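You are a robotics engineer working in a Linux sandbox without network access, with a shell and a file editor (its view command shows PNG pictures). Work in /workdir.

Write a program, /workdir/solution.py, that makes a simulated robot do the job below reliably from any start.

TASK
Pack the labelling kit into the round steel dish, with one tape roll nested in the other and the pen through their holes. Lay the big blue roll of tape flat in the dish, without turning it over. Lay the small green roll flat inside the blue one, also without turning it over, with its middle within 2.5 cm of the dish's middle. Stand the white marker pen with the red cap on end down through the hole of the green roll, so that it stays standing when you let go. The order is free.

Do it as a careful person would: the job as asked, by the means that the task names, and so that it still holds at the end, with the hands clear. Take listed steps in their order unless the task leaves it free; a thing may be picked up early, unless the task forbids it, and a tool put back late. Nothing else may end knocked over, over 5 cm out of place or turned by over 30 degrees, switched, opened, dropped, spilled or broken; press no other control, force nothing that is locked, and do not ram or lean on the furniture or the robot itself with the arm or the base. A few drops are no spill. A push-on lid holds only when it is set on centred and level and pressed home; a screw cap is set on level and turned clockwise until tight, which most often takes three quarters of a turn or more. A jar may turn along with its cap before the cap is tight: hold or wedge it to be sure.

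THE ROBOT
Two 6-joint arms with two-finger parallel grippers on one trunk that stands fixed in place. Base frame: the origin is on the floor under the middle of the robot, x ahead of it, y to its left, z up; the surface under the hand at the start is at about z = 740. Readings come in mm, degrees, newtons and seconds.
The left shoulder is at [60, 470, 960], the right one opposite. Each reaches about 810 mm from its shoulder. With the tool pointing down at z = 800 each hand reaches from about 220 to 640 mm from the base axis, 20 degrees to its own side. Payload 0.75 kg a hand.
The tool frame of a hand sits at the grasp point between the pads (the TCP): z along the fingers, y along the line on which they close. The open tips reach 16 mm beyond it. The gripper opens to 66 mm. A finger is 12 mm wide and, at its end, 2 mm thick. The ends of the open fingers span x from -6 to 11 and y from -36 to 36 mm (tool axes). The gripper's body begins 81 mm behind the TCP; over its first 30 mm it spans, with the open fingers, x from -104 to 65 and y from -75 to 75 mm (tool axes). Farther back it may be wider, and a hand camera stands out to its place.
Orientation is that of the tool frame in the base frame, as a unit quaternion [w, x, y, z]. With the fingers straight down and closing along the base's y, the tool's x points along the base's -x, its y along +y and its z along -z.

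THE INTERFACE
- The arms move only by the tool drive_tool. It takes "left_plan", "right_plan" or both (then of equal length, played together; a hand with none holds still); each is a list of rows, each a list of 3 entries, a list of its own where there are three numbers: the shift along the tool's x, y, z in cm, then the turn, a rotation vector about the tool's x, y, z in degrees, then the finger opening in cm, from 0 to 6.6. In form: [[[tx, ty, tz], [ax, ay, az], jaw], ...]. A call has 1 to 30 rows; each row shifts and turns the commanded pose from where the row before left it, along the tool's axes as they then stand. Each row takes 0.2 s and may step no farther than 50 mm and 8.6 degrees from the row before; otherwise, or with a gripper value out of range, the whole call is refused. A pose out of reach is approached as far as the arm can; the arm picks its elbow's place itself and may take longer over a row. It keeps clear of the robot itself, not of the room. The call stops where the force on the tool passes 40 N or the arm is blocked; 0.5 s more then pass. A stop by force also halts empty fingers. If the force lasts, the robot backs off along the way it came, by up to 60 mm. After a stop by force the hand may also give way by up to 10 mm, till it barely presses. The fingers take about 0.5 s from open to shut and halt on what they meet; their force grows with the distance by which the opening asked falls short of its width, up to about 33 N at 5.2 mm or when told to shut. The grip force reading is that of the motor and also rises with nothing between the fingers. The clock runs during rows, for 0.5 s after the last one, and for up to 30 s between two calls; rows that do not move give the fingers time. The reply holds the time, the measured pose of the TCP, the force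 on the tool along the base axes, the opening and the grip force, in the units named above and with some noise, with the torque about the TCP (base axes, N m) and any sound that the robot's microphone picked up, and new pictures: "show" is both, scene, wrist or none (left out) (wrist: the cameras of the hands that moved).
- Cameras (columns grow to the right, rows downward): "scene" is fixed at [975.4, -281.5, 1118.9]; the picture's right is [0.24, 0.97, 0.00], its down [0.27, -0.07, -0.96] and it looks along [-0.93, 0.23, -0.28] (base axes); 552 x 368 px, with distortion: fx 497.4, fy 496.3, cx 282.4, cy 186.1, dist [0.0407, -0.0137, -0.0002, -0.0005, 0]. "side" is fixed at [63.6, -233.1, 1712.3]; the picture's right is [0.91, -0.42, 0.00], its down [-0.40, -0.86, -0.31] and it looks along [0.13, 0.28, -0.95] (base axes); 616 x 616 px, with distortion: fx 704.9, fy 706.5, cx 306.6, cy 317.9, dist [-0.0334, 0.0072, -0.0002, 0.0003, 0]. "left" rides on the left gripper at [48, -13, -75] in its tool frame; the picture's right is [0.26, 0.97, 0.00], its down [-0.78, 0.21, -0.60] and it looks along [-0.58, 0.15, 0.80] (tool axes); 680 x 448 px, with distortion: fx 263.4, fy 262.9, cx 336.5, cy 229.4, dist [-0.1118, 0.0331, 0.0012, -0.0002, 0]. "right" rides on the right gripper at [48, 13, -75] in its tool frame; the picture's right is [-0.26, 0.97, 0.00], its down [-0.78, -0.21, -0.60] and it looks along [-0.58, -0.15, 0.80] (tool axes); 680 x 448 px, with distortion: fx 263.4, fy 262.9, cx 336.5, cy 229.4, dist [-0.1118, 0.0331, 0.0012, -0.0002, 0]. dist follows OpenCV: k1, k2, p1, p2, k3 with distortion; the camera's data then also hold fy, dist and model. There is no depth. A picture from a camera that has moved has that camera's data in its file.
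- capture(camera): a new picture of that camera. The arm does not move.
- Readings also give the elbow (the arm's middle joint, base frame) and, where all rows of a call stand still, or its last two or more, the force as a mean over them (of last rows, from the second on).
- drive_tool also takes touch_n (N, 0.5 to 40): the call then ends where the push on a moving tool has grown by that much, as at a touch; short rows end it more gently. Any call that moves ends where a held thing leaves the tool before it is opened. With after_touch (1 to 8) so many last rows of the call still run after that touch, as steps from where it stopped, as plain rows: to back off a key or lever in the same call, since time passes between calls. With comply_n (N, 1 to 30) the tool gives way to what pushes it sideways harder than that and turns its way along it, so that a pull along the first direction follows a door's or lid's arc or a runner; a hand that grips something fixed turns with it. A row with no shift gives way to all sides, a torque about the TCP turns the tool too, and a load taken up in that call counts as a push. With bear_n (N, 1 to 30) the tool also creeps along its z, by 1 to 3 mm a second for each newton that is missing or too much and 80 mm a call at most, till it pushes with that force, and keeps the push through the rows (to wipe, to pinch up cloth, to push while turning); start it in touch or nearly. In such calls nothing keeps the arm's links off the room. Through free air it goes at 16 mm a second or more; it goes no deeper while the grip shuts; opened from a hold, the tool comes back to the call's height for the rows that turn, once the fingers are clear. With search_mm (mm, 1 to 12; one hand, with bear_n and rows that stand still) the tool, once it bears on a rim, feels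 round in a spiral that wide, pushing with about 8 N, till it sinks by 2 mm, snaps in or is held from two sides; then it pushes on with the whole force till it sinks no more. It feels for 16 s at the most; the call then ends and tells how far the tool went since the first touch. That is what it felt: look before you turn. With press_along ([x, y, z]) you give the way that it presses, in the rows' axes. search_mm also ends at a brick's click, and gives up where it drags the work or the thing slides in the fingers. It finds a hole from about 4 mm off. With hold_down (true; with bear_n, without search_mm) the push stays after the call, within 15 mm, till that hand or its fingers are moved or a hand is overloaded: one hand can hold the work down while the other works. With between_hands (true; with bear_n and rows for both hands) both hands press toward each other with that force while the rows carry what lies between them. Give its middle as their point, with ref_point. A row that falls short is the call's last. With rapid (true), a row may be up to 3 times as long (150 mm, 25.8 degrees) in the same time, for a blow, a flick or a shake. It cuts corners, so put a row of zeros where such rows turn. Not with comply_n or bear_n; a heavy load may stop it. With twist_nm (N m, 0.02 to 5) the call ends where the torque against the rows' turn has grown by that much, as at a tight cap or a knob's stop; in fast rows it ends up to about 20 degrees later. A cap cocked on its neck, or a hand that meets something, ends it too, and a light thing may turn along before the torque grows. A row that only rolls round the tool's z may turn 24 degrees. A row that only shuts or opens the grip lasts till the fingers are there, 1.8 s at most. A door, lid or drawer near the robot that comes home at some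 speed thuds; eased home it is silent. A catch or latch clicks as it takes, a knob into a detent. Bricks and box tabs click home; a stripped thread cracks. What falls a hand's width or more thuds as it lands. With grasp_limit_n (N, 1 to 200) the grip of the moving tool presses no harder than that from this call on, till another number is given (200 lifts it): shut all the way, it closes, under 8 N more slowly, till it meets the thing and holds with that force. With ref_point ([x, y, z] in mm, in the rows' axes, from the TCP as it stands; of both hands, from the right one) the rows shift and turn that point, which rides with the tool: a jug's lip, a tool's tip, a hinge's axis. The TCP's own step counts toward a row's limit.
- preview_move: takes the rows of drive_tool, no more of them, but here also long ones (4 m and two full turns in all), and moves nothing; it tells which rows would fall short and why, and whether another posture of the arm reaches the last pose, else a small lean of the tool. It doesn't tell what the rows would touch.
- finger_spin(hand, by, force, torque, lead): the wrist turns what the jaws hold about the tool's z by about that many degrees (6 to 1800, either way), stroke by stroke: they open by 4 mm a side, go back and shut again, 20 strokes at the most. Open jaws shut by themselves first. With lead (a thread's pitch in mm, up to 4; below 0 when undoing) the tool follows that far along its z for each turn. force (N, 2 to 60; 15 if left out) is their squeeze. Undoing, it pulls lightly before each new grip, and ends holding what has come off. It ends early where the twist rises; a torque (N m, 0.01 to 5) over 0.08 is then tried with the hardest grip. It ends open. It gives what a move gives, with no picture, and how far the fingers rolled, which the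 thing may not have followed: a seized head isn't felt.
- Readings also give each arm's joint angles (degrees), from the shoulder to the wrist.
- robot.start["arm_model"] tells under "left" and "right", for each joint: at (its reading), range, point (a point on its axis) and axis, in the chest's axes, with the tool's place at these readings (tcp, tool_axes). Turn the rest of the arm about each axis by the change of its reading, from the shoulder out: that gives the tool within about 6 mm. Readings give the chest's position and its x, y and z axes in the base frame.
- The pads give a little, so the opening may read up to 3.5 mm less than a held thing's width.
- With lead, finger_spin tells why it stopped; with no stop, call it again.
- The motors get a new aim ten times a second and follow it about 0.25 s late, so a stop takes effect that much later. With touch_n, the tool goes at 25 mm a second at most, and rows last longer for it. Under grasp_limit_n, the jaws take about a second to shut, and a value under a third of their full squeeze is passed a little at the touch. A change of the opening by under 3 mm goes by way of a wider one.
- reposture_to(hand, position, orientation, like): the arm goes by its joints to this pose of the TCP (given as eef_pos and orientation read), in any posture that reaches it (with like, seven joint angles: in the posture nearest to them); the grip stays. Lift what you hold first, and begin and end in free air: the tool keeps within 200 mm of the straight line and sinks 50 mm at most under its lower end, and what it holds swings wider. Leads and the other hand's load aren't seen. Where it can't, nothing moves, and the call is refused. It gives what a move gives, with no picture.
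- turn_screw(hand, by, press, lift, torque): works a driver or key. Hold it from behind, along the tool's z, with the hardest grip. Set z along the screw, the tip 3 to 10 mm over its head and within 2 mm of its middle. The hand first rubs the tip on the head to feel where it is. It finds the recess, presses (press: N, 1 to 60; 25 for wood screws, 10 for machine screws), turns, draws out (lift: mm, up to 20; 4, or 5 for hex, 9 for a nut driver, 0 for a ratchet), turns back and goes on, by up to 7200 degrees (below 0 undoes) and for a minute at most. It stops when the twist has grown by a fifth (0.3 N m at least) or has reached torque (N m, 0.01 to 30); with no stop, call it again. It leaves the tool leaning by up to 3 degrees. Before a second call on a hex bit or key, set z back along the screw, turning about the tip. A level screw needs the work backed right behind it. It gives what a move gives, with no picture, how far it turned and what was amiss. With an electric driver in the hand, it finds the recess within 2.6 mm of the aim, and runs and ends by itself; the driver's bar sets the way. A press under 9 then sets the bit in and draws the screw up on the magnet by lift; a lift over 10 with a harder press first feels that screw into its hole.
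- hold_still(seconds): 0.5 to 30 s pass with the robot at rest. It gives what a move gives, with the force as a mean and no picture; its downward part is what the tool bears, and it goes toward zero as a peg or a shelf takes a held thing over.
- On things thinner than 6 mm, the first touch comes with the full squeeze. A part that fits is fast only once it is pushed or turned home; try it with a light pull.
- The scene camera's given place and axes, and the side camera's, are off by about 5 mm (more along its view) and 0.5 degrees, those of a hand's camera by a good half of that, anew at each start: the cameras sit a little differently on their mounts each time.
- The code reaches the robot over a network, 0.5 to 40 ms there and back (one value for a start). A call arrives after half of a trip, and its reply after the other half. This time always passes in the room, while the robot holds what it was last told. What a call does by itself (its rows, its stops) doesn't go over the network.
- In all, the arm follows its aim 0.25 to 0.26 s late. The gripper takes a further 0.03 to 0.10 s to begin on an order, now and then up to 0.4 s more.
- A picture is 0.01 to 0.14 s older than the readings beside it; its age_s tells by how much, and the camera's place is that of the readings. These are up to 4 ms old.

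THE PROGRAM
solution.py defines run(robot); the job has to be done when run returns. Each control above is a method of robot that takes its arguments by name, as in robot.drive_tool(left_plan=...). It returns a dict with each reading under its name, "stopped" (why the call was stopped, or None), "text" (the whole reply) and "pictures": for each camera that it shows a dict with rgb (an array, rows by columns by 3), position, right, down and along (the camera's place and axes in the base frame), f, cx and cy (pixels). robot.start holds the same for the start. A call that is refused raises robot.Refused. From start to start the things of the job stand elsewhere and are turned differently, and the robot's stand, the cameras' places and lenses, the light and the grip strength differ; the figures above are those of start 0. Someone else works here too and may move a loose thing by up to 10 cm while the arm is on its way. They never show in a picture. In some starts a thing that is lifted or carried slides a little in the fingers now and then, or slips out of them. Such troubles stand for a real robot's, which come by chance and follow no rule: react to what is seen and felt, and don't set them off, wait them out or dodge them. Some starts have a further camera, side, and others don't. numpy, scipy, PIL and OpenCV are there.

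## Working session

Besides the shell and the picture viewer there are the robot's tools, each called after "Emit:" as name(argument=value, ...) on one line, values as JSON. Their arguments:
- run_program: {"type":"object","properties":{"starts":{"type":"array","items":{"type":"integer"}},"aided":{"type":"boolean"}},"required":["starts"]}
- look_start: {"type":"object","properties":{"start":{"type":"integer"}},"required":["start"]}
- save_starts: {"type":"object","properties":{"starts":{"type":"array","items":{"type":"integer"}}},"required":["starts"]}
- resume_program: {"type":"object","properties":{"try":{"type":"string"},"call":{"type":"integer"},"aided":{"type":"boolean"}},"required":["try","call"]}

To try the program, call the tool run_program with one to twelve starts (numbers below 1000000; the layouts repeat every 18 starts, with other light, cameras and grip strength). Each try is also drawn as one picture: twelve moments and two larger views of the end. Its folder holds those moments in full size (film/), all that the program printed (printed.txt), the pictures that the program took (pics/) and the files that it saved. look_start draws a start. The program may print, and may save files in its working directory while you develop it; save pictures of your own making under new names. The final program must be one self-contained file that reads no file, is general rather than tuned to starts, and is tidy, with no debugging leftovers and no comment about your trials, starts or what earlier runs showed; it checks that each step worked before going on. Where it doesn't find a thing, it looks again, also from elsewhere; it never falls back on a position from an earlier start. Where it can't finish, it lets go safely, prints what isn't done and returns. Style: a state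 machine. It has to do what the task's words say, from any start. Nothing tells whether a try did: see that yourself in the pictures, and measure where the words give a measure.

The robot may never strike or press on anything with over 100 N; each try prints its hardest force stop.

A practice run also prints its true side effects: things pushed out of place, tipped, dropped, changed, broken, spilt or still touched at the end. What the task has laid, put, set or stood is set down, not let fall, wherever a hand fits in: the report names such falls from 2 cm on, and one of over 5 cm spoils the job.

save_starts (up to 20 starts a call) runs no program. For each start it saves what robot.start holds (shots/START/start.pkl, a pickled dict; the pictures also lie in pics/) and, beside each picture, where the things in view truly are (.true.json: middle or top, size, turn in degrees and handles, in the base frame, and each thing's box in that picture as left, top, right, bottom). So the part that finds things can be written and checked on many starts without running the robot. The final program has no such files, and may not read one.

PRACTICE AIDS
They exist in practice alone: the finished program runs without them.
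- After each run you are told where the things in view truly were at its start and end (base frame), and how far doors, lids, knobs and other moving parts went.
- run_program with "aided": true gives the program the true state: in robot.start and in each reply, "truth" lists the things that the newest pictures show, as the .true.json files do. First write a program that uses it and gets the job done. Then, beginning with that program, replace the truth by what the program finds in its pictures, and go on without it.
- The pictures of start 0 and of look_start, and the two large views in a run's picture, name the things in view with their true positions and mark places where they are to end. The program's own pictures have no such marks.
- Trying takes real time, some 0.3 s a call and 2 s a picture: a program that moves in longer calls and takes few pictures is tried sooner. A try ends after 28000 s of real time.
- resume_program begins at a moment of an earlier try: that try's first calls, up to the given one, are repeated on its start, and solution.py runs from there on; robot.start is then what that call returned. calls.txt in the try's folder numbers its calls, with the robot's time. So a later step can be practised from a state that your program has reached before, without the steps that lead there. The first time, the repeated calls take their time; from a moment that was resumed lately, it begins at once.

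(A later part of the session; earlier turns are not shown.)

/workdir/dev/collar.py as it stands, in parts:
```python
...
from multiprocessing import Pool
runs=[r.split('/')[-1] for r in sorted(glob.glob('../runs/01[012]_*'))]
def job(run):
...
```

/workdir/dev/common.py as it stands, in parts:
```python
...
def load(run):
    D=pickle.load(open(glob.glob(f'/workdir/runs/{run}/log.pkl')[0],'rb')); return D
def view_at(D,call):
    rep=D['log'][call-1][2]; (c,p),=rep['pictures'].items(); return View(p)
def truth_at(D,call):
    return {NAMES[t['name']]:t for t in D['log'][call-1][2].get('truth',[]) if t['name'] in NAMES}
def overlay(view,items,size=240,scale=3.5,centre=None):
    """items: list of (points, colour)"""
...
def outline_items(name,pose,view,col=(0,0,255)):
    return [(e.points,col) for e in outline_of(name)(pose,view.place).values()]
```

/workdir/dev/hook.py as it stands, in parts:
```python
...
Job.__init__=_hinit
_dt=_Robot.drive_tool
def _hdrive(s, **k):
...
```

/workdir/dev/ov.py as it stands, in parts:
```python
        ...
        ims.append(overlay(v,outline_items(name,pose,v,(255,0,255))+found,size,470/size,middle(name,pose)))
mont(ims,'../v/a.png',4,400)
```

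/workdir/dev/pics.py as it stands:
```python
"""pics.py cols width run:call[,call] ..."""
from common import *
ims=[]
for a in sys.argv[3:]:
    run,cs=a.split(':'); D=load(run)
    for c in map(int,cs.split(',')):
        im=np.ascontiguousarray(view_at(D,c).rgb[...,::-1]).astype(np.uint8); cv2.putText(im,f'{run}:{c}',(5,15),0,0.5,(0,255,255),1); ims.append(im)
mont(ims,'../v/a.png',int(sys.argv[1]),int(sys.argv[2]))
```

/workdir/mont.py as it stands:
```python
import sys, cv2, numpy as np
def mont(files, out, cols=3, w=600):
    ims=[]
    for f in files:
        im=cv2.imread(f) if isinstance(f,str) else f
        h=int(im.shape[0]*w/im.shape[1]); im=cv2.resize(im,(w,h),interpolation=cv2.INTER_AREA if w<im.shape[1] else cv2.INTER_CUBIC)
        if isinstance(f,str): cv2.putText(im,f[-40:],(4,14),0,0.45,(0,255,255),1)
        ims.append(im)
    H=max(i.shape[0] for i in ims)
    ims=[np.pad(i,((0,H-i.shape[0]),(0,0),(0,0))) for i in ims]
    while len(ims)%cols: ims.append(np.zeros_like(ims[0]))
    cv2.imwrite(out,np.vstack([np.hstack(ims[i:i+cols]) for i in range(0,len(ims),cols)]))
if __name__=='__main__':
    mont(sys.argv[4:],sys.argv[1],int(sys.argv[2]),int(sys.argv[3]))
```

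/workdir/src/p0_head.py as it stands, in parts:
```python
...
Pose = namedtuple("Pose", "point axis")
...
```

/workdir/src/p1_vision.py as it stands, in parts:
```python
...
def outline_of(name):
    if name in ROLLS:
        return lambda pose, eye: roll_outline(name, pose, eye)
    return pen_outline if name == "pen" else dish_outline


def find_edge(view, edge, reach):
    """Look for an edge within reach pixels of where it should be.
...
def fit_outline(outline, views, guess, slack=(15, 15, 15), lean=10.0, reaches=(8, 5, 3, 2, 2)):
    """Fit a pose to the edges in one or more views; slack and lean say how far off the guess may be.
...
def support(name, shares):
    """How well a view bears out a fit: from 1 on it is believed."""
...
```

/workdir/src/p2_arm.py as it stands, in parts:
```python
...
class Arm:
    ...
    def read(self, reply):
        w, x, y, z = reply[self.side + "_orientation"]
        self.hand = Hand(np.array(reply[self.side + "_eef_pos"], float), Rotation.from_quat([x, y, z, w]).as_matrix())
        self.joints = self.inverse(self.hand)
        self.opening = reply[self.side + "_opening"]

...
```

Emit:
run_program(starts=[20,21,22,23], aided=true)

```text
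start 20: the program ran to its end; ended at 317 s after 148 calls; force stops 0; side effects: masking tape was let fall 3 cm into its place; insulating tape was let fall 5 cm into its place; picture: runs/014_start20/film.png
truly, at the start (base frame, mm): masking tape middle [274.0, 166.0, 752.0], turned -123.0 degrees; steel parts dish middle [280.0, -60.0, 761.0], turned 100.0 degrees; insulating tape middle [348.0, -201.0, 749.0], turned 31.0 degrees; parts dish top [280.0, -60.0, 754.0], turned 100.0 degrees; marker pen middle [392.0, 174.0, 749.0], turned 100.0 degrees; dial cord pulley middle [447.0, 165.0, 756.0], turned to 0.0 degrees (shut 0.0, open 360.0); three pulley bracket middle [455.0, 162.0, 753.0], turned -90.0 degrees; dial cord pulley middle [457.0, 183.0, 744.0], turned to -0.0 degrees (shut 0.0, open 360.0); sorting tray middle [478.0, -85.0, 750.0], turned -90.0 degrees; snapped dial cord middle [497.0, 204.0, 751.0]; 7 mm pan head screw middle [442.0, 277.0, 742.0], turned -39.0 degrees; 7 mm pan head screw middle [448.0, 278.0, 742.0], turned -36.0 degrees; 5 mm pan head screw middle [454.0, 275.0, 742.0], turned 119.0 degrees; 5 mm pan head screw middle [447.0, 285.0, 742.0], turned -8.0 degrees; 5 mm pan head screw middle [454.0, 281.0, 742.0], turned 174.0 degrees; 5 mm pan head screw middle [442.0, 289.0, 742.0], turned 93.0 degrees
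truly, at the end (base frame, mm): masking tape middle [279.0, -56.0, 766.0], turned -82.0 degrees; steel parts dish middle [280.0, -60.0, 761.0], turned 100.0 degrees; insulating tape middle [281.0, -55.0, 763.0], turned -51.0 degrees; parts dish top [280.0, -60.0, 754.0], turned 100.0 degrees; marker pen middle [278.0, 165.0, 750.0], turned -92.0 degrees; pulled tone knob middle [465.0, -405.0, 749.0], turned -10.0 degrees; pulled tuning knob middle [480.0, -350.0, 749.0], turned -90.0 degrees; 13 mm flat washer middle [473.0, 279.0, 740.0], turned -39.0 degrees; 6 mm pan head screw middle [480.0, 265.0, 742.0], turned 149.0 degrees; 5 mm pan head screw middle [470.0, 245.0, 742.0], turned 107.0 degrees; pulled tone knob middle [515.0, -395.0, 749.0], turned -50.0 degrees; 7 mm pan head screw middle [477.0, 245.0, 742.0], turned 147.0 degrees; 7 mm pan head screw middle [485.0, 262.0, 742.0], turned 1.0 degrees; 6 mm countersunk screw middle [491.0, 262.0, 742.0], turned -137.0 degrees; 6 mm pan head screw middle [494.0, 261.0, 744.0], turned 112.0 degrees; 5 mm pan head screw middle [497.0, 268.0, 742.0], turned 15.0 degrees
truly, parts that move: dial cord pulley turns from 0 (shut) to 360 (open) degrees: 0 at the start, 0 to 0 on the way, 0 at the end; dial cord pulley turns from 0 (shut) to 360 (open) degrees: -0 at the start, -0 to -0 on the way, -0 at the end; dial cord pulley turns from 0 (shut) to 360 (open) degrees: -0 at the start, -0 to -0 on the way, -0 at the end; dial cord pulley turns from 0 (shut) to 360 (open) degrees: -0 at the start, -0 to -0 on the way, 0 at the end; dial cord pulley turns from 0 (shut) to 360 (open) degrees: -0 at the start, -0 to -0 on the way, -0 at the end; dial cord pulley turns from 0 (shut) to 360 (open) degrees: -0 at the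 start, -0 to -0 on the way, -0 at the end
cho sea app gra car low los ins cho sea app gra car low los ins cho sea app gra cho sea app gra cho sea app gra cho sea app gra car los ins cho sea app gra cho sea app cho sea app gra cho sea app gra put cho fin res
  !! HOOK drop blue low 0.69 call 17 [253. -22. 823.]
  !! HOOK drop green low 0.65 call 51 [304. -74. 824.]
  !! HOOK drop pen carry 0.74 call 100 [335.  34. 867.]
Not done: the pen is not standing in the green roll
RESULT ['blue', 'green'] {'blue': 1, 'green': 1, 'pen': 8} calls 148 t 317.1 shift [array([ 2.1,  1.8, -2.6]), array([-1. ,  0. , -1.8])]

start 21: the program ran to its end; ended at 418 s after 195 calls; force stops 0; side effects: insulating tape was dropped, not set down; insulating tape was let fall 5 cm into its place; picture: runs/014_start21/film.png
truly, at the start (base frame, mm): masking tape middle [331.0, 282.0, 752.0], turned -66.0 degrees; steel parts dish middle [303.0, 5.0, 761.0], turned 56.0 degrees; insulating tape middle [398.0, -246.0, 749.0], turned 96.0 degrees; parts dish top [303.0, 5.0, 754.0], turned 56.0 degrees; marker pen middle [435.0, 160.0, 749.0], turned -90.0 degrees; dial cord pulley middle [497.0, 215.0, 756.0], turned to 0.0 degrees (shut 0.0, open 360.0); three pulley bracket middle [505.0, 212.0, 753.0], turned -90.0 degrees; dial cord pulley middle [507.0, 233.0, 744.0], turned to -0.0 degrees (shut 0.0, open 360.0); snapped dial cord middle [547.0, 254.0, 751.0]; sorting tray middle [528.0, -35.0, 750.0], turned -90.0 degrees; snapped dial cord middle [600.0, 252.0, 748.0]; pulled tuning knob middle [530.0, -300.0, 749.0], turned -90.0 degrees; dial pointer carriage middle [538.0, 379.0, 747.0], turned -86.0 degrees; two pulley bracket middle [529.0, 410.0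, 746.0], turned -90.0 degrees; tuner circuit board middle [630.0, -225.0, 749.0], turned -82.0 degrees; pulled tone knob middle [565.0, -345.0, 749.0], turned -50.0 degrees
truly, at the end (base frame, mm): masking tape middle [305.0, 1.0, 766.0], turned 42.0 degrees; steel parts dish middle [302.0, 5.0, 761.0], turned 57.0 degrees; insulating tape middle [303.0, 8.0, 763.0], turned 49.0 degrees; parts dish top [302.0, 5.0, 754.0], turned 57.0 degrees; marker pen middle [304.0, 9.0, 821.0], turned 92.0 degrees; pulled tone knob middle [515.0, -355.0, 749.0], turned -10.0 degrees; dial cord pulley middle [497.0, 215.0, 756.0], turned to 0.0 degrees (shut 0.0, open 360.0); sponge middle [470.0, -520.0, 756.0]; pulled tuning knob middle [530.0, -300.0, 749.0], turned -90.0 degrees; dial cord pulley middle [507.0, 233.0, 744.0], turned to -0.0 degrees (shut 0.0, open 360.0); two pulley bracket middle [529.0, 410.0, 746.0], turned -90.0 degrees; dial pointer carriage middle [538.0, 379.0, 747.0], turned -86.0 degrees; three pulley bracket middle [505.0, 212.0, 753.0], turned -90.0 degrees; snapped dial cord middle [547.0, 254.0, 751.0]; pulled tone knob middle [565.0, -345.0, 749.0], turned -50.0 degrees; bath start button middle [595.0, -515.0, 774.0], slid to -0.0 (shut 0.0, open 2.0)
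truly, parts that move: dial cord pulley turns from 0 (shut) to 360 (open) degrees: 0 at the start, 0 to 0 on the way, 0 at the end; dial cord pulley turns from 0 (shut) to 360 (open) degrees: -0 at the start, -0 to -0 on the way, -0 at the end; receiver tuning knob turns from 0 (shut) to 270 (open) degrees: 0 at the start, 0 to 0 on the way, 0 at the end; dial cord pulley turns from 0 (shut) to 360 (open) degrees: -0 at the start, -0 to -0 on the way, -0 at the end; dial cord pulley turns from 0 (shut) to 360 (open) degrees: -0 at the start, -0 to -0 on the way, -0 at the end; dial cord pulley turns from 0 (shut) to 360 (open) degrees: -0 at the start, -0 to -0 on the way, -0 at the end; bath start button slides from 0 (shut) to 2 (open) mm: -0 at the start, -0 to -0 on the way, -0 at the end
cho sea app gra car los ins cho sea app gra car low rel ins cho sea app gra car low los ins cho sea app gra car los ins cho sea app gra cho sea app gra car low rel ins cho fin res
  !! HOOK drop blue carry 0.46 call 11 [312. 208. 835.]
  !! HOOK drop green hover 0.89 call 89 [279.  -2. 833.]
  !! HOOK drop pen carry 0.92 call 105 [306.  35. 883.]
RESULT ['blue', 'green', 'pen'] {'blue': 2, 'green': 1, 'pen': 3} calls 195 t 418.3 shift [array([-1. ,  0.7, -4.7]), array([-3.9, -1.1,  5.2])]

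start 22: the program ran to its end; ended at 217 s after 110 calls; force stops 0; side effects: masking tape doesn't lie flat; masking tape was let fall 4 cm into its place; picture: runs/014_start22/film.png
truly, at the start (base frame, mm): masking tape middle [292.0, 201.0, 752.0], turned -7.0 degrees; steel parts dish middle [278.0, -24.0, 761.0], turned -90.0 degrees; insulating tape middle [260.0, -154.0, 749.0], turned -58.0 degrees; parts dish top [278.0, -24.0, 754.0], turned -90.0 degrees; marker pen middle [382.0, 179.0, 749.0], turned 88.0 degrees; dial cord pulley middle [447.0, 165.0, 756.0], turned to 0.0 degrees (shut 0.0, open 360.0); three pulley bracket middle [455.0, 162.0, 753.0], turned -90.0 degrees; dial cord pulley middle [457.0, 183.0, 744.0], turned to -0.0 degrees (shut 0.0, open 360.0); snapped dial cord middle [497.0, 204.0, 751.0]; sorting tray middle [478.0, -85.0, 750.0], turned -90.0 degrees; 7 mm pan head screw middle [477.0, 246.0, 742.0], turned 147.0 degrees; 7 mm pan head screw middle [442.0, 277.0, 742.0], turned -39.0 degrees; 7 mm pan head screw middle [448.0, 278.0, 742.0], turned -36.0 degrees; 5 mm pan head screw middle [454.0, 275.0, 742.0], turned 119.0 degrees; 5 mm pan head screw middle [447.0, 285.0, 742.0], turned -8.0 degrees; 5 mm pan head screw middle [453.0, 281.0, 742.0], turned 174.0 degrees
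truly, at the end (base frame, mm): masking tape middle [305.0, 71.0, 778.0], turned 25.0 degrees; steel parts dish middle [278.0, -24.0, 761.0], turned -90.0 degrees; insulating tape middle [260.0, -154.0, 749.0], turned -58.0 degrees; parts dish top [278.0, -24.0, 754.0], turned -90.0 degrees; marker pen middle [382.0, 179.0, 749.0], turned 88.0 degrees; 5 mm pan head screw middle [442.0, 289.0, 742.0], turned 93.0 degrees; 7 mm pan head screw middle [449.0, 303.0, 742.0], turned 179.0 degrees; 5 mm pan head screw middle [454.0, 299.0, 745.0], turned -96.0 degrees; 8 mm pan head screw middle [456.0, 303.0, 746.0], turned 52.0 degrees; 4 mm pan head screw middle [449.0, 295.0, 742.0], turned -156.0 degrees; 5 mm pan head screw middle [454.0, 309.0, 742.0], turned -162.0 degrees; 7 mm pan head screw middle [442.0, 277.0, 742.0], turned -39.0 degrees; 5 mm pan head screw middle [449.0, 290.0, 742.0], turned 68.0 degrees; 5 mm pan head screw middle [447.0, 285.0, 742.0], turned -8.0 degrees; dial cord pulley middle [470.0, 372.0, 749.0], turned to -0.0 degrees (shut 0.0, open 360.0); 12.2 mm crowned washer middle [457.0, 302.0, 743.0], turned -19.0 degrees
truly, parts that move: dial cord pulley turns from 0 (shut) to 360 (open) degrees: 0 at the start, 0 to 0 on the way, 0 at the end; dial cord pulley turns from 0 (shut) to 360 (open) degrees: -0 at the start, -0 to -0 on the way, -0 at the end; dial cord pulley turns from 0 (shut) to 360 (open) degrees: 0 at the start, 0 to 0 on the way, -0 at the end; dial cord pulley turns from 0 (shut) to 360 (open) degrees: -0 at the start, -0 to -0 on the way, -0 at the end; dial cord pulley turns from 0 (shut) to 360 (open) degrees: -0 at the start, -0 to -0 on the way, -0 at the end; dial cord pulley turns from 0 (shut) to 360 (open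) degrees: -0 at the start, -0 to -0 on the way, -0 at the end
cho sea app gra car los ins cho sea app cho sea app cho sea app cho sea app cho sea app cho sea app gra cho sea app cho fin res
  !! HOOK drop blue carry 0.83 call 11 [272.  75. 831.]
Not done: the blue roll is not laid flat in the dish
Not done: the green roll is not laid flat in the blue one
Not done: the pen is not standing in the green roll
RESULT [] {'blue': 8} calls 110 t 217.0 shift [array([-2.8,  1. ,  3.5]), array([-1.1, -1.8,  5. ])]

start 23: the program ran to its end; ended at 224 s after 112 calls; force stops 0; side effects: masking tape doesn't lie flat; masking tape was let fall 4 cm into its place; picture: runs/014_start23/film.png
truly, at the start (base frame, mm): masking tape middle [375.0, 267.0, 752.0], turned -72.0 degrees; steel parts dish middle [394.0, 28.0, 761.0], turned 86.0 degrees; insulating tape middle [532.0, -227.0, 749.0], turned 150.0 degrees; parts dish top [394.0, 28.0, 754.0], turned 86.0 degrees; marker pen middle [536.0, 189.0, 749.0], turned -113.0 degrees; sorting tray middle [628.0, -35.0, 750.0], turned -90.0 degrees; dial cord pulley middle [597.0, 215.0, 756.0], turned to 0.0 degrees (shut 0.0, open 360.0); pulled tuning knob middle [630.0, -300.0, 749.0], turned -90.0 degrees; three pulley bracket middle [605.0, 212.0, 753.0], turned -90.0 degrees; dial cord pulley middle [607.0, 233.0, 744.0], turned to -0.0 degrees (shut 0.0, open 360.0); pulled tone knob middle [615.0, -355.0, 749.0], turned -10.0 degrees
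truly, at the end (base frame, mm): masking tape middle [410.0, 138.0, 776.0], turned -179.0 degrees; steel parts dish middle [394.0, 28.0, 761.0], turned 86.0 degrees; insulating tape middle [532.0, -227.0, 749.0], turned 150.0 degrees; parts dish top [394.0, 28.0, 754.0], turned 86.0 degrees; marker pen middle [536.0, 189.0, 749.0], turned -113.0 degrees; sponge middle [570.0, -520.0, 756.0]; pulled tone knob middle [615.0, -355.0, 749.0], turned -10.0 degrees; dial cord pulley middle [597.0, 215.0, 756.0], turned to 0.0 degrees (shut 0.0, open 360.0); pulled tuning knob middle [630.0, -300.0, 749.0], turned -90.0 degrees; dial cord pulley middle [620.0, 422.0, 749.0], turned to -0.0 degrees (shut 0.0, open 360.0); dial cord pulley middle [607.0, 233.0, 744.0], turned to -0.0 degrees (shut 0.0, open 360.0); three pulley bracket middle [605.0, 212.0, 753.0], turned -90.0 degrees; two pulley bracket middle [630.0, 410.0, 746.0], turned -90.0 degrees; dial pointer carriage middle [638.0, 379.0, 747.0], turned -86.0 degrees; dial cord pulley middle [650.0, 401.0, 749.0], turned to -0.0 degrees (shut 0.0, open 360.0); pulled tone knob middle [665.0, -345.0, 749.0], turned -50.0 degrees
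truly, parts that move: dial cord pulley turns from 0 (shut) to 360 (open) degrees: 0 at the start, 0 to 0 on the way, 0 at the end; dial cord pulley turns from 0 (shut) to 360 (open) degrees: -0 at the start, -0 to -0 on the way, -0 at the end; dial cord pulley turns from 0 (shut) to 360 (open) degrees: -0 at the start, -0 to -0 on the way, -0 at the end; dial cord pulley turns from 0 (shut) to 360 (open) degrees: 0 at the start, 0 to 0 on the way, 0 at the end; dial cord pulley turns from 0 (shut) to 360 (open) degrees: -0 at the start, -0 to -0 on the way, -0 at the end
cho sea app gra car los ins cho sea app cho sea app cho sea app cho sea app cho sea app cho sea app cho sea app cho fin res
  !! HOOK drop blue carry 0.77 call 11 [366. 110. 830.]
Not done: the blue roll is not laid flat in the dish
Not done: the green roll is not laid flat in the blue one
Not done: the pen is not standing in the green roll
RESULT [] {'blue': 8} calls 112 t 223.9 shift [array([ 4. , -1.8, -0.2]), array([-1.3, -0.3,  4.7])]
```

```bash
cd /workdir; for s in 22 23; do awk '/^LOST/{f=1} f{print}' runs/014_start$s/trace.txt | grep -v "^  mv\|^CHOOSE" | sed "s/, 'dish'.*//" | cut -c1-110 | head -32; echo; done
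```

```text
LOST blue call 11 t 22.8
INSPECT blue call 13 t 28.2
  pic call 15 ['right'] {'blue': [305.0, 71.0, 778.0]
  pic call 17 ['right'] {'blue': [305.0, 71.0, 778.0]
    fit blue 1 NONE
    fit blue 1 NONE
  pic call 19 ['right'] {'blue': [305.0, 71.0, 778.0]
  pic call 21 ['right'] {'blue': [305.0, 71.0, 778.0]
    fit blue 1 NONE
    fit blue 1 NONE
  pic call 24 ['right'] {'blue': [305.0, 71.0, 778.0]
  pic call 27 ['right'] {'blue': [305.0, 71.0, 778.0]
    fit blue 1 NONE
    fit blue 1 NONE
SEARCH blue call 27 t 62.2
  pic call 30 ['scene'] {'blue': [305.0, 71.0, 778.0]
  pic call 32 ['left'] {'blue': [305.0, 71.0, 778.0]
  pic call 34 ['right'] {'blue': [305.0, 71.0, 778.0]
  pic call 36 ['left'] {'blue': [305.0, 71.0, 778.0]
  pic call 38 ['right'] {'blue': [305.0, 71.0, 778.0]
  pic call 40 ['left'] {'blue': [305.0, 71.0, 778.0]
  where {'dish': (array([289., -21., 781.]), array([0., 0., 1.])), 'green': (array([ 275., -151.,  759.]), arr
APPROACH blue call 40 t 86.7
  pic call 43 ['left'] {'blue': [305.0, 71.0, 778.0]
    fit blue 1 NONE
SEARCH blue call 43 t 93.6
  pic call 46 ['scene'] {'blue': [305.0, 71.0, 778.0]
  pic call 48 ['left'] {'blue': [305.0, 71.0, 778.0]
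  where {'dish': (array([289., -21., 781.]), array([0., 0., 1.])), 'green': (array([ 275., -151.,  759.]), arr
APPROACH blue call 48 t 101.9
  pic call 50 ['left'] {'blue': [305.0, 71.0, 778.0]
    fit blue 1 NONE

LOST blue call 11 t 24.8
INSPECT blue call 13 t 31.1
  pic call 15 ['right'] {'blue': [410.0, 138.0, 776.0]
  pic call 17 ['right'] {'blue': [410.0, 138.0, 776.0]
    fit blue 1 NONE
    fit blue 1 NONE
  pic call 19 ['right'] {'blue': [410.0, 138.0, 776.0]
  pic call 21 ['right'] {'blue': [410.0, 138.0, 776.0]
    fit blue 1 NONE
    fit blue 1 NONE
  pic call 24 ['right'] {'blue': [410.0, 138.0, 776.0]
  pic call 26 ['right'] {'blue': [410.0, 138.0, 776.0]
    fit blue 1 NONE
    fit blue 1 NONE
SEARCH blue call 26 t 62.8
  pic call 29 ['scene'] {'blue': [410.0, 138.0, 776.0]
  pic call 31 ['left'] {'blue': [410.0, 138.0, 776.0]
  pic call 33 ['right'] {'blue': [410.0, 138.0, 776.0]
  pic call 35 ['left'] {'blue': [410.0, 138.0, 776.0]
  where {'dish': (array([389.,  27., 781.]), array([0., 0., 1.])), 'green': (array([ 525., -228.,  759.]), arr
APPROACH blue call 35 t 79.6
  pic call 38 ['left'] {'blue': [410.0, 138.0, 776.0]
    fit blue 1 NONE
SEARCH blue call 38 t 86.6
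  pic call 41 ['scene'] {'blue': [410.0, 138.0, 776.0]
  pic call 43 ['left'] {'blue': [410.0, 138.0, 776.0]
  pic call 45 ['right'] {'blue': [410.0, 138.0, 776.0]
  pic call 47 ['left'] {'blue': [410.0, 138.0, 776.0]
  where {'dish': (array([389.,  27., 781.]), array([0., 0., 1.])), 'green': (array([ 525., -228.,  759.]), arr
APPROACH blue call 47 t 101.1
  pic call 50 ['left'] {'blue': [410.0, 138.0, 776.0]
    fit blue 1 NONE
```

```bash
cd /workdir; awk '/^APPROACH pen/{f=1} f{print}' runs/014_start20/trace.txt | grep -v "^CHOOSE\|where\|^SEARCH" | sed "s/'blue'.*'pen'/pen/; s/MEAS.*//" | cut -c1-135 | grep -v "fit blue\|fit dish\|fit green\|^ *$" | head -90
```

```text
APPROACH pen call 71 t 147.7
  mv 72 l [366. 259. 840.] err [ 1.6 -2.   3. ] [-0.8 -0.2 -0.2] q [ 23.  11. 127.  42.  34. -90.] o 65.9 F [ 4. -4. -1.] 
  pic call 73 ['left'] {pen: [392.0, 174.0, 749.0]}
    fit pen 1 [414.5 109.  753. ] [-12.6  55.9  -0.7] s1.7
GRASP pen call 73 t 152.5
  mv 74 l [391. 215. 798.] err [-0.5 -1.7  1.6] [0.1 0.1 0.1] q [  26.   23.  123.   67.   28. -110.] o 33.0 F [-0.  2. -1.] 
  pic call 75 ['left'] {pen: [392.0, 174.0, 749.0]}
    fit pen 1 NONE
  mv 76 l [382. 251. 858.] err [ 0.  -3.1  0.2] [-0.4  0.1  0. ] q [  21.   11.  126.   54.   35. -100.] o 33.0 F [ 7. -1. -0.] 
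APPROACH pen call 76 t 157.8
  mv 77 l [378. 273. 842.] err [-1.1 -0.9 -1.7] [-0.2  0.1  0.1] q [ 20.  11. 127.  43.  34. -91.] o 65.9 F [-2.  1. -2.] 
  pic call 78 ['left'] {pen: [392.0, 174.0, 749.0]}
    fit pen 1 [415.5 110.2 752.5] [-12.9  55.8  -0.7] s1.8
GRASP pen call 78 t 160.3
  mv 79 l [391. 216. 798.] err [-1.9  1.8  0.2] [ 0.2  0.2 -0.3] q [  25.   23.  123.   67.   28. -111.] o 33.0 F [-7.  2. -0.] 
  pic call 80 ['left'] {pen: [392.0, 174.0, 749.0]}
    fit pen 1 [412.5 107.6 751.4] [-13.1  55.8  -1.2] s1.1
  mv 81 l [393. 189. 758.] err [-1.4 -1.   1. ] [ 0.1 -0.1 -0.3] q [  29.   31.  120.   80.   25. -121.] o 33.0 F [-3.  1.  0.] 
  pic call 82 ['left'] {pen: [392.0, 174.0, 749.0]}
    fit pen 1 NONE
  mv 83 l [378. 251. 855.] err [0.8 0.2 1.5] [-0.2 -0.1  0.2] q [  20.   10.  128.   56.   35. -102.] o 33.0 F [ 5. -1. -1.] 
APPROACH pen call 83 t 168.9
  mv 84 l [374. 272. 839.] err [-0.6  0.1 -0.2] [-0.1  0.1  0.1] q [ 20.  11. 128.  44.  33. -92.] o 65.9 F [ 4. -0. -1.] 
  pic call 85 ['left'] {pen: [392.0, 174.0, 749.0]}
    fit pen 1 [415.6 108.3 751.7] [-12.   56.   -1.2] s2.3
GRASP pen call 85 t 171.4
  mv 86 l [393. 215. 796.] err [ 0.3  1.9 -0. ] [-0.   0.1  0.2] q [  25.   24.  123.   69.   29. -113.] o 33.0 F [ 0.  1. -2.] 
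  pic call 87 ['left'] {pen: [392.0, 174.0, 749.0]}
    fit pen 1 [412.2 105.3 751. ] [-12.2  56.   -1.7] s1.0
  mv 88 l [394. 187. 757.] err [-0.7 -2.4  0.8] [-0.2  0.1 -0.3] q [  29.   32.  119.   80.   26. -122.] o 33.0 F [-3. -1. -1.] 
  pic call 89 ['left'] {pen: [392.0, 174.0, 749.0]}
    fit pen 1 NONE
  mv 90 l [380. 249. 853.] err [ 0.   0.8 -0.7] [ 0.1 -0.1 -0.1] q [  20.   12.  127.   57.   35. -104.] o 33.0 F [ 4.  0. -2.] 
APPROACH pen call 90 t 180.3
  mv 91 l [376. 271. 838.] err [0.6 0.3 0.3] [-0.2  0.1  0.1] q [ 20.  12. 127.  45.  34. -95.] o 65.9 F [ 2.  1. -2.] 
  pic call 92 ['left'] {pen: [392.0, 174.0, 749.0]}
    fit pen 1 [415.3 109.4 751.6] [-12.3  56.   -1. ] s2.3
GRASP pen call 92 t 182.9
  mv 93 l [392. 216. 796.] err [-0.3 -1.5  0.2] [ 0.   0.1 -0.3] q [  25.   24.  123.   68.   29. -112.] o 33.0 F [-5. -0. -1.] 
  pic call 94 ['left'] {pen: [392.0, 174.0, 749.0]}
    fit pen 1 [411.8 108.8 750.7] [-13.1  55.8  -1.4] s1.1
  mv 95 l [393. 190. 757.] err [-1.8  1.1  2. ] [ 0.1 -0.1 -0.3] q [  29.   31.  120.   81.   25. -123.] o 33.0 F [-7.  4.  2.] 
  pic call 96 ['left'] {pen: [392.0, 174.0, 749.0]}
    fit pen 1 [410.2 104.6 750.6] [-13.1  55.8  -1.5] s1.1
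  mv 97 l [391. 186. 755.] err [3.2 0.5 2.8] [-0.2 -0.2  0.1] q [  29.   31.  120.   82.   25. -123.] o 32.3 F [-8.  9.  9.] 
  mv 99 l [394. 184. 827.] err [-1.3 -1.1 -4.2] [ 0.4 -0.1 -0.2] q [  30.   21.  120.   62.   27. -100.] o 15.7 F [ 1. -1. -3.] 
CARRY pen call 99 t 194.2
  !! HOOK drop pen carry 0.74 call 100 [335.  34. 867.]
  mv 100 l [296. -66. 893.] err [ 39.1  99.5 -26. ] [ -5.2 -54.7 -29.8] q [ 45.  27. 105.  72.  38.   2.] o 0.0 F [-6.  7.  3.] EARLY
LOST pen call 100 t 200.5
  mv 101 l [335.  34. 937.] err [-2.4  3.1 -1.5] [0.4 0.3 0.2] q [ 45.  18. 103.  60.  42.  18.] o 0.0 F [-4.  5. -1.] 
  mv 102 l [ 300.  350. 1000.] err [-1.2  2.3 -1.6] [-0.2 -0.7  0.5] q [ 26. -17. 119.  -0.  77.  27.] o 65.6 F [-2.  2. -3.] 
INSPECT pen call 102 t 206.1
  mv 103 r [ 333. -183.  904.] err [-0.3  1.  -3.6] [-0.1  0.3  0.3] q [  27.   13.  116.   52.   58. -115.] o 65.6 F [-2. -1. -1.] 
  pic call 104 ['right'] {pen: [272.0, 39.0, 750.0]}
  mv 105 r [ 394. -159.  915.] err [-2.9  3.2  0.1] [-0.1  0.3  0.1] q [  28.   33.   79.   38.   87. -121.] o 65.6 F [-12.  -5.  -2.] 
  pic call 106 ['right'] {pen: [272.0, 39.0, 750.0]}
    fit pen 2 NONE
  mv 107 r [ 273. -189.  904.] err [0.  1.9 1. ] [ 0.7 -0.1  0.3] q [  38.   -6.  141.   71.   29. -101.] o 65.6 F [7. 3. 1.] 
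  pic call 108 ['right'] {pen: [272.0, 39.0, 750.0]}
  mv 109 r [ 333. -183.  904.] err [-2.3  1.5 -1.4] [-0.1  0.2  0.3] q [  27.   13.  116.   52.   58. -114.] o 65.6 F [-0. -1. -2.] 
  pic call 110 ['right'] {pen: [272.0, 39.0, 750.0]}
    fit pen 2 NONE
  mv 112 r [160. -74. 915.] err [ 2.4  3.2 -1. ] [ 0.9 -0.6 -0. ] q [ 95.  18. 106. -47.  68. 118.] o 65.6 F [ 1.  0. -3.] 
  pic call 113 ['right'] {pen: [272.0, 39.0, 750.0]}
  mv 114 r [ 192. -132.  904.] err [ 3.5 -1.2  2.6] [ 0.5 -0.5 -0.2] q [ 86.  -1. 135. -65.  39. 106.] o 65.6 F [ 3. -0. -2.] 
  pic call 115 ['right'] {pen: [272.0, 39.0, 750.0]}
    fit pen 2 NONE
   inspect blue [-0.7  3.9  0. ] 0.0
   inspect green [ 1.9  0.4 -0.2] 0.5
  mv 116 r [ 196. -133.  970.] err [ 0.3 -1.2  1.8] [ 0.2 -0.3  0.1] q [ 86. -10. 130. -52.  46.  89.] o 65.6 F [-1. -0. -2.] 
  mv 117 r [ 300. -350. 1000.] err [ 0.4  2.3 -1.3] [0.5 0.  0.2] q [ 27. -16. 118.   0.  77.  26.] o 65.6 F [0. 0. 1.] 
  pic call 118 ['scene'] {pen: [272.0, 39.0, 750.0]}
APPROACH pen call 118 t 245.2
  mv 119 l [271.  37. 873.] err [-0.2 -2.5  1. ] [-0.  -0.4  0.2] q [57. 43. 62. 17. 92. 44.] o 65.6 F [ 1. -1.  2.] 
  pic call 120 ['left'] {pen: [272.0, 39.0, 750.0]}
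    fit pen 1 [333.3   4.8 744.9] [-55.6  12.7   5.4] s2.5
GRASP pen call 120 t 253.8
  mv 121 l [278.  18. 800.] err [ 3.5 -1.9 -1. ] [-0.2 -0.7 -0.3] q [58. 54. 57. 16. 86. 41.] o 32.6 F [-0.  0.  0.] 
  pic call 122 ['left'] {pen: [323.0, 118.0, 750.0]}
    fit pen 1 NONE
  mv 123 l [307.  10. 864.] err [ 1.4 -0.5  3.9] [ 0.3 -0.3  0.1] q [ 56.  55.  41.  15. 101.  44.] o 32.6 F [-13.  19.   0.] 
APPROACH pen call 123 t 259.3
  mv 124 l [245.  25. 877.] err [ 0.9  0.6 -8.6] [ 0.8 -0.1  0.2] q [64. 37. 73.  9. 79. 49.] o 65.6 F [ 3. -5. -5.] 
  pic call 125 ['left'] {pen: [323.0, 118.0, 750.0]}
    fit pen 1 [363.8  54.2 745.7] [-42.   38.9  -0.9] s2.2
APPROACH pen call 125 t 265.0
  mv 126 l [238. 146. 844.] err [ 0.  -0.8 -0.1] [-0.5 -0.  -0.4] q [ 70.  10. 126. -31.  35.  50.] o 65.6 F [ 2. -9. -4.] 
  pic call 127 ['left'] {pen: [323.0, 118.0, 750.0]}
    fit pen 1 [356.9  53.8 752.6] [-40.6  40.4  -1.8] s2.6
```

```bash
cd /workdir; awk '/^APPROACH pen call 125/{f=1} f{print}' runs/014_start20/trace.txt | grep -v "^CHOOSE\|where\|^SEARCH" | sed "s/'blue'.*'pen'/pen/; s/MEAS.*//" | cut -c1-135 | sed -n 5,30p; cd dev; python3 pics.py 3 530 014_start20:75,82,89 014_start22:15,43,30 014_start23:15,38,35
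```

```text
GRASP pen call 127 t 269.1
  mv 128 l [278. 120. 798.] err [ 0.9 -0.5  2.4] [-0.5 -0.5 -0.3] q [ 67.  21. 124. -58.  22.  72.] o 32.6 F [-1. -1.  2.] 
  pic call 129 ['left'] {pen: [323.0, 118.0, 750.0]}
    fit pen 1 [359.3  51.8 752. ] [-40.2  40.8  -1.8] s1.0
  mv 130 l [300. 109. 758.] err [-1.1 -1.9  4.3] [-0.3 -0.2 -0.2] q [ 64.  29. 119. -66.  19.  77.] o 32.6 F [-3.  8.  4.] 
  pic call 131 ['left'] {pen: [323.0, 118.0, 750.0]}
    fit pen 1 [365.6  48.7 751.2] [-40.   41.   -1.8] s1.1
  mv 132 l [250. 132. 864.] err [1.  0.7 0.3] [-0.4  0.   0.1] q [ 70.   7. 127. -41.  30.  57.] o 32.6 F [ 2. -2. -5.] 
APPROACH pen call 132 t 277.6
  mv 133 l [284. 128. 871.] err [-2.7 -0.2  1.1] [-0.4  0.5 -0.7] q [56. 21. 98.  2. 66.  9.] o 65.6 F [-1.  2.  1.] 
  pic call 134 ['left'] {pen: [323.0, 118.0, 750.0]}
    fit pen 1 [367.6  53.5 753. ] [-41.   39.8  -4.2] s2.8
GRASP pen call 134 t 284.0
  mv 135 l [309. 110. 800.] err [-0.4 -3.3  3.4] [-0.2 -0.1 -0.3] q [ 56.  28. 102.  -1.  46.  12.] o 32.6 F [-1.  2.  1.] 
  pic call 136 ['left'] {pen: [323.0, 118.0, 750.0]}
    fit pen 1 [366.7  57.9 753.9] [-41.1  39.7  -3.3] s2.8
  mv 137 l [310. 112. 757.] err [-1.1 -1.7  1.3] [-0.2  0.2 -0. ] q [ 55.  34. 102.  -0.  40.  12.] o 32.6 F [-5.  7. -0.] 
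  pic call 138 ['left'] {pen: [323.0, 118.0, 750.0]}
    fit pen 1 [366.7  61.1 753.9] [-41.2  39.7  -3.1] s2.6
  mv 139 l [310. 115. 755.] err [ 0.1 -4.1  2.9] [-0.5 -0.2 -0. ] q [ 55.  34. 102.  -1.  40.  12.] o 32.6 F [ 6. -9.  2.] 
  mv 141 l [310. 111. 827.] err [-3.   0.7 -4.5] [ 0.4  0.6 -0. ] q [ 56.  26. 101.  -0.  50.  12.] o 15.7 F [-1.  2. -5.] 
PUT_DOWN pen call 141 t 295.6
  mv 142 l [306. 112. 822.] err [-0.9 -1.1  0.3] [-0.1  0.3  0.1] q [ 56.  26. 101.   0.  50.  11.] o 15.7 F [-2.  5. -3.] 
  mv 143 l [273. 146. 825.] err [-0.6 -1.7 -0.1] [-0.3 -0.2 -0.4] q [ 57.  20. 110.   0.  49. 146.] o 15.7 F [ 4. -6. -1.] 
  mv 144 l [273. 146. 750.] err [ 0.8 -0.9  7.4] [-0.1  0.1  0.2] q [ 57.  30. 111.   0.  39. 147.] o 15.7 F [-3.  4. 13.] 
  mv 146 l [272. 145. 872.] err [ 1.3 -1.9  2.2] [-0.2  0.1  0.2] q [ 57.  15. 107.   1.  58. 147.] o 32.6 F [ 4. -7.  2.] 
```

View /workdir/v/a.png

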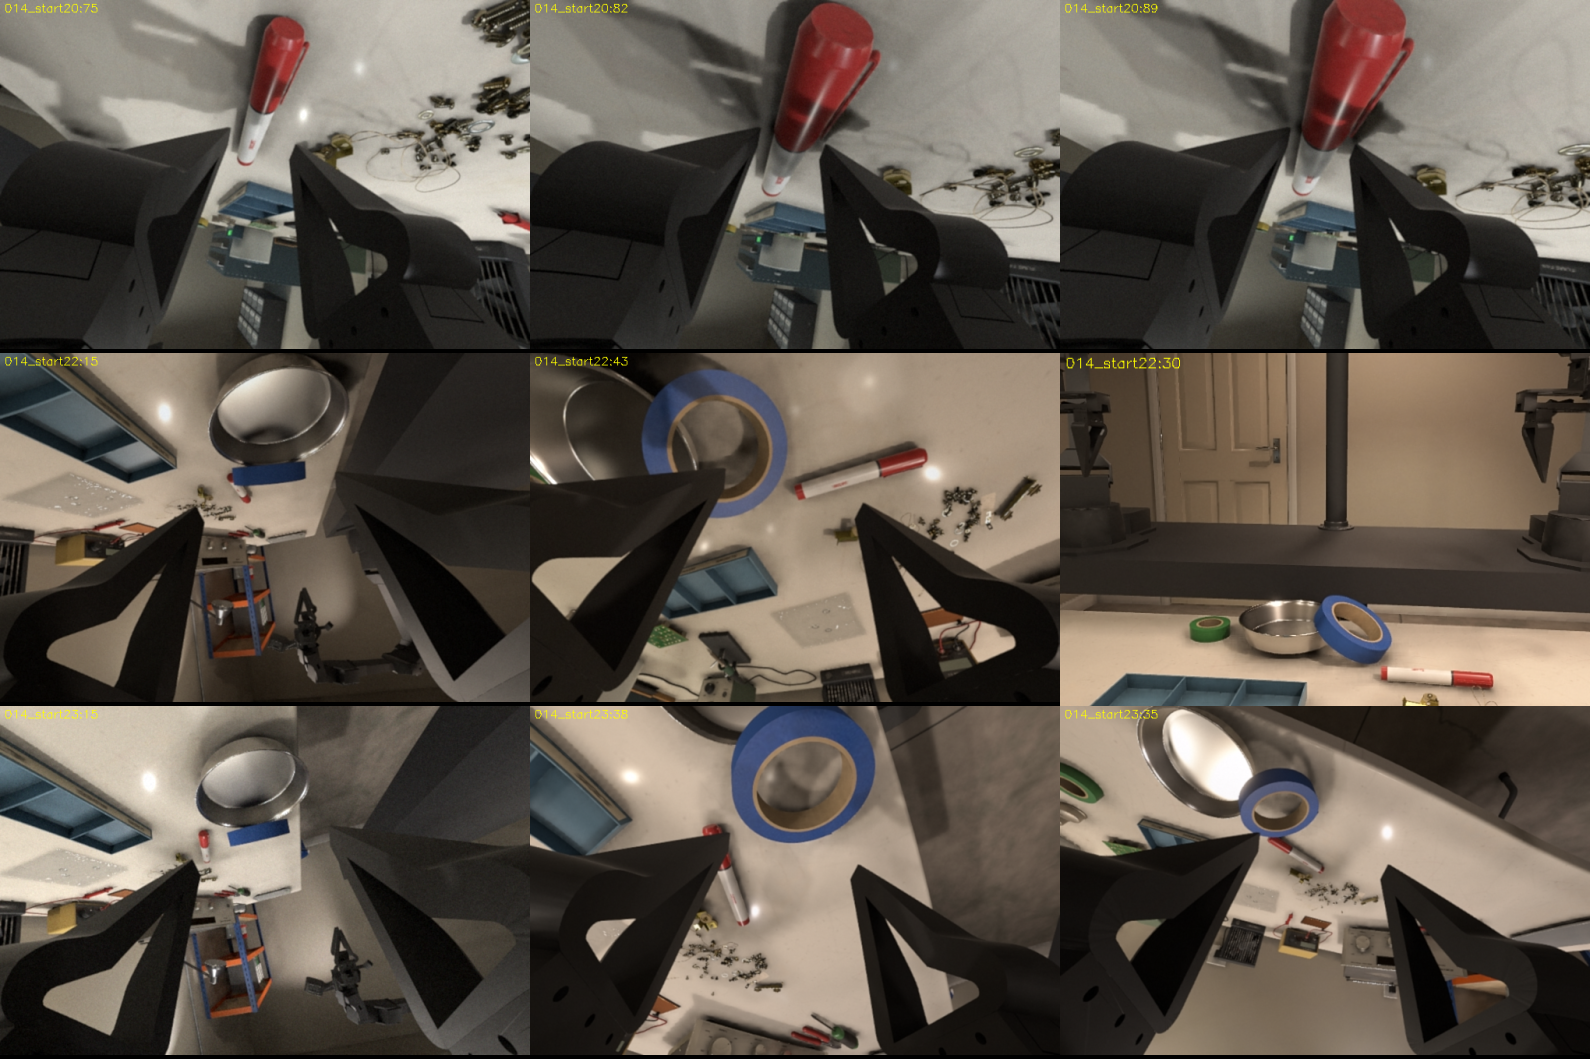

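```bash
cd /workdir/dev; cat > weak.py <<'E'
"""weak.py name limit runglob... : close-range single-view fits (GRASP) with low support, re-run offline"""
from common import *
name,lim=sys.argv[1],float(sys.argv[2]); ims=[]; S=[]
for run in sorted(r.split('/')[-1] for g in sys.argv[3:] for r in glob.glob('../runs/'+g+'*')):
    D=load(run)
    for n,nm,nv,fit,cams,gs in D['fits']:
        if nm!=name or nv!=1 or len(gs)!=1 or not n or not D['log'][n-1][2].get('pictures') or D['log'][n-1][0]!='drive_tool': continue
        side=list(D['log'][n-1][2]['pictures'])[0]
        if D['log'][n-1][2][side+'_opening']>50: continue
        prev=[i+1 for i,l in enumerate(D['log'][:n-1]) if l[2].get('pictures')][-1]
        a,b=truth_at(D,prev).get(name),truth_at(D,n).get(name)
        moved=a and b and np.linalg.norm(np.subtract(a['centre'],b['centre']))>10
        v=view_at(D,n); v.place,v.axes=cams[0]
        pose,(sh,)=fit_outline(outline_of(name),[v],Pose(*gs[0]),(10,10,2),1.5); s=support(name,sh)
        if moved:
            if s>0.8: print('MOVED but',run,n,round(s,1))
            continue
        S.append(s)
        if s<lim:
            print(run,n,round(s,1),' '.join('%s:%.1f'%(k.replace(' ',''),x) for k,x in sh.items()))
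            found=[(find_edge(v,ed,2)[0],(0,255,0)) for ed in outline_of(name)(pose,v.place).values() if len(ed.points)]
            ims.append(overlay(v,outline_items(name,pose,v,(255,0,255))+found,320,470/320))
print(len(S),np.percentile(S,[0,5,20,50]).round(2))
if ims: mont(ims[:8],'../v/a.png',4,400)
E
python3 weak.py pen 1.25 012 013 014
```

```text
012_start10 90 1.2 tail:0.0 plugend:0.0 collar:0.1 tip:1.0 plug-1:0.0 plug1:0.0 barrel-1:1.0 barrel1:1.0 cap-1:0.0 cap1:0.1
012_start11 109 1.1 tail:0.0 plugend:0.0 collar:1.0 tip:0.7 plug-1:0.0 plug1:0.0 barrel-1:0.8 barrel1:0.2 cap-1:0.8 cap1:0.0
013_start12 90 0.4 tail:0.1 plugend:0.1 collar:0.3 tip:0.0 plug-1:0.0 plug1:0.0 barrel-1:0.1 barrel1:0.4 cap-1:0.0 cap1:0.0
014_start20 75 0.9 tail:0.0 plugend:0.0 collar:0.1 tip:0.0 plug-1:0.0 plug1:0.0 barrel-1:0.9 barrel1:0.8 cap-1:0.5 cap1:0.7
014_start20 80 1.1 tail:0.0 plugend:0.0 collar:0.2 tip:0.0 plug-1:0.0 plug1:0.0 barrel-1:0.9 barrel1:0.8 cap-1:0.0 cap1:0.8
014_start20 82 0.8 tail:0.0 plugend:0.0 collar:0.2 tip:0.0 plug-1:0.0 plug1:0.0 barrel-1:0.8 barrel1:0.1 cap-1:0.5 cap1:0.2
014_start20 87 1.0 tail:0.0 plugend:0.0 collar:0.3 tip:0.0 plug-1:0.0 plug1:0.0 barrel-1:0.7 barrel1:0.9 cap-1:0.6 cap1:0.0
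014_start20 89 0.5 tail:0.0 plugend:0.0 collar:0.2 tip:0.0 plug-1:0.0 plug1:0.0 barrel-1:0.5 barrel1:0.1 cap-1:0.2 cap1:0.1
014_start20 94 1.1 tail:0.0 plugend:0.0 collar:0.1 tip:0.0 plug-1:0.0 plug1:0.0 barrel-1:0.9 barrel1:0.9 cap-1:0.2 cap1:0.9
014_start20 96 1.1 tail:0.0 plugend:0.0 collar:0.6 tip:0.0 plug-1:0.0 plug1:0.0 barrel-1:0.9 barrel1:0.1 cap-1:0.1 cap1:0.4
014_start20 129 1.0 tail:0.0 plugend:0.0 collar:0.1 tip:0.0 plug-1:0.0 plug1:0.0 barrel-1:0.9 barrel1:0.9 cap-1:0.4 cap1:0.8
014_start20 131 1.1 tail:0.0 plugend:0.0 collar:0.3 tip:0.0 plug-1:0.0 plug1:0.0 barrel-1:0.8 barrel1:0.6 cap-1:0.0 cap1:0.7
50 [0.4 0.8 1.1 1.9]
```

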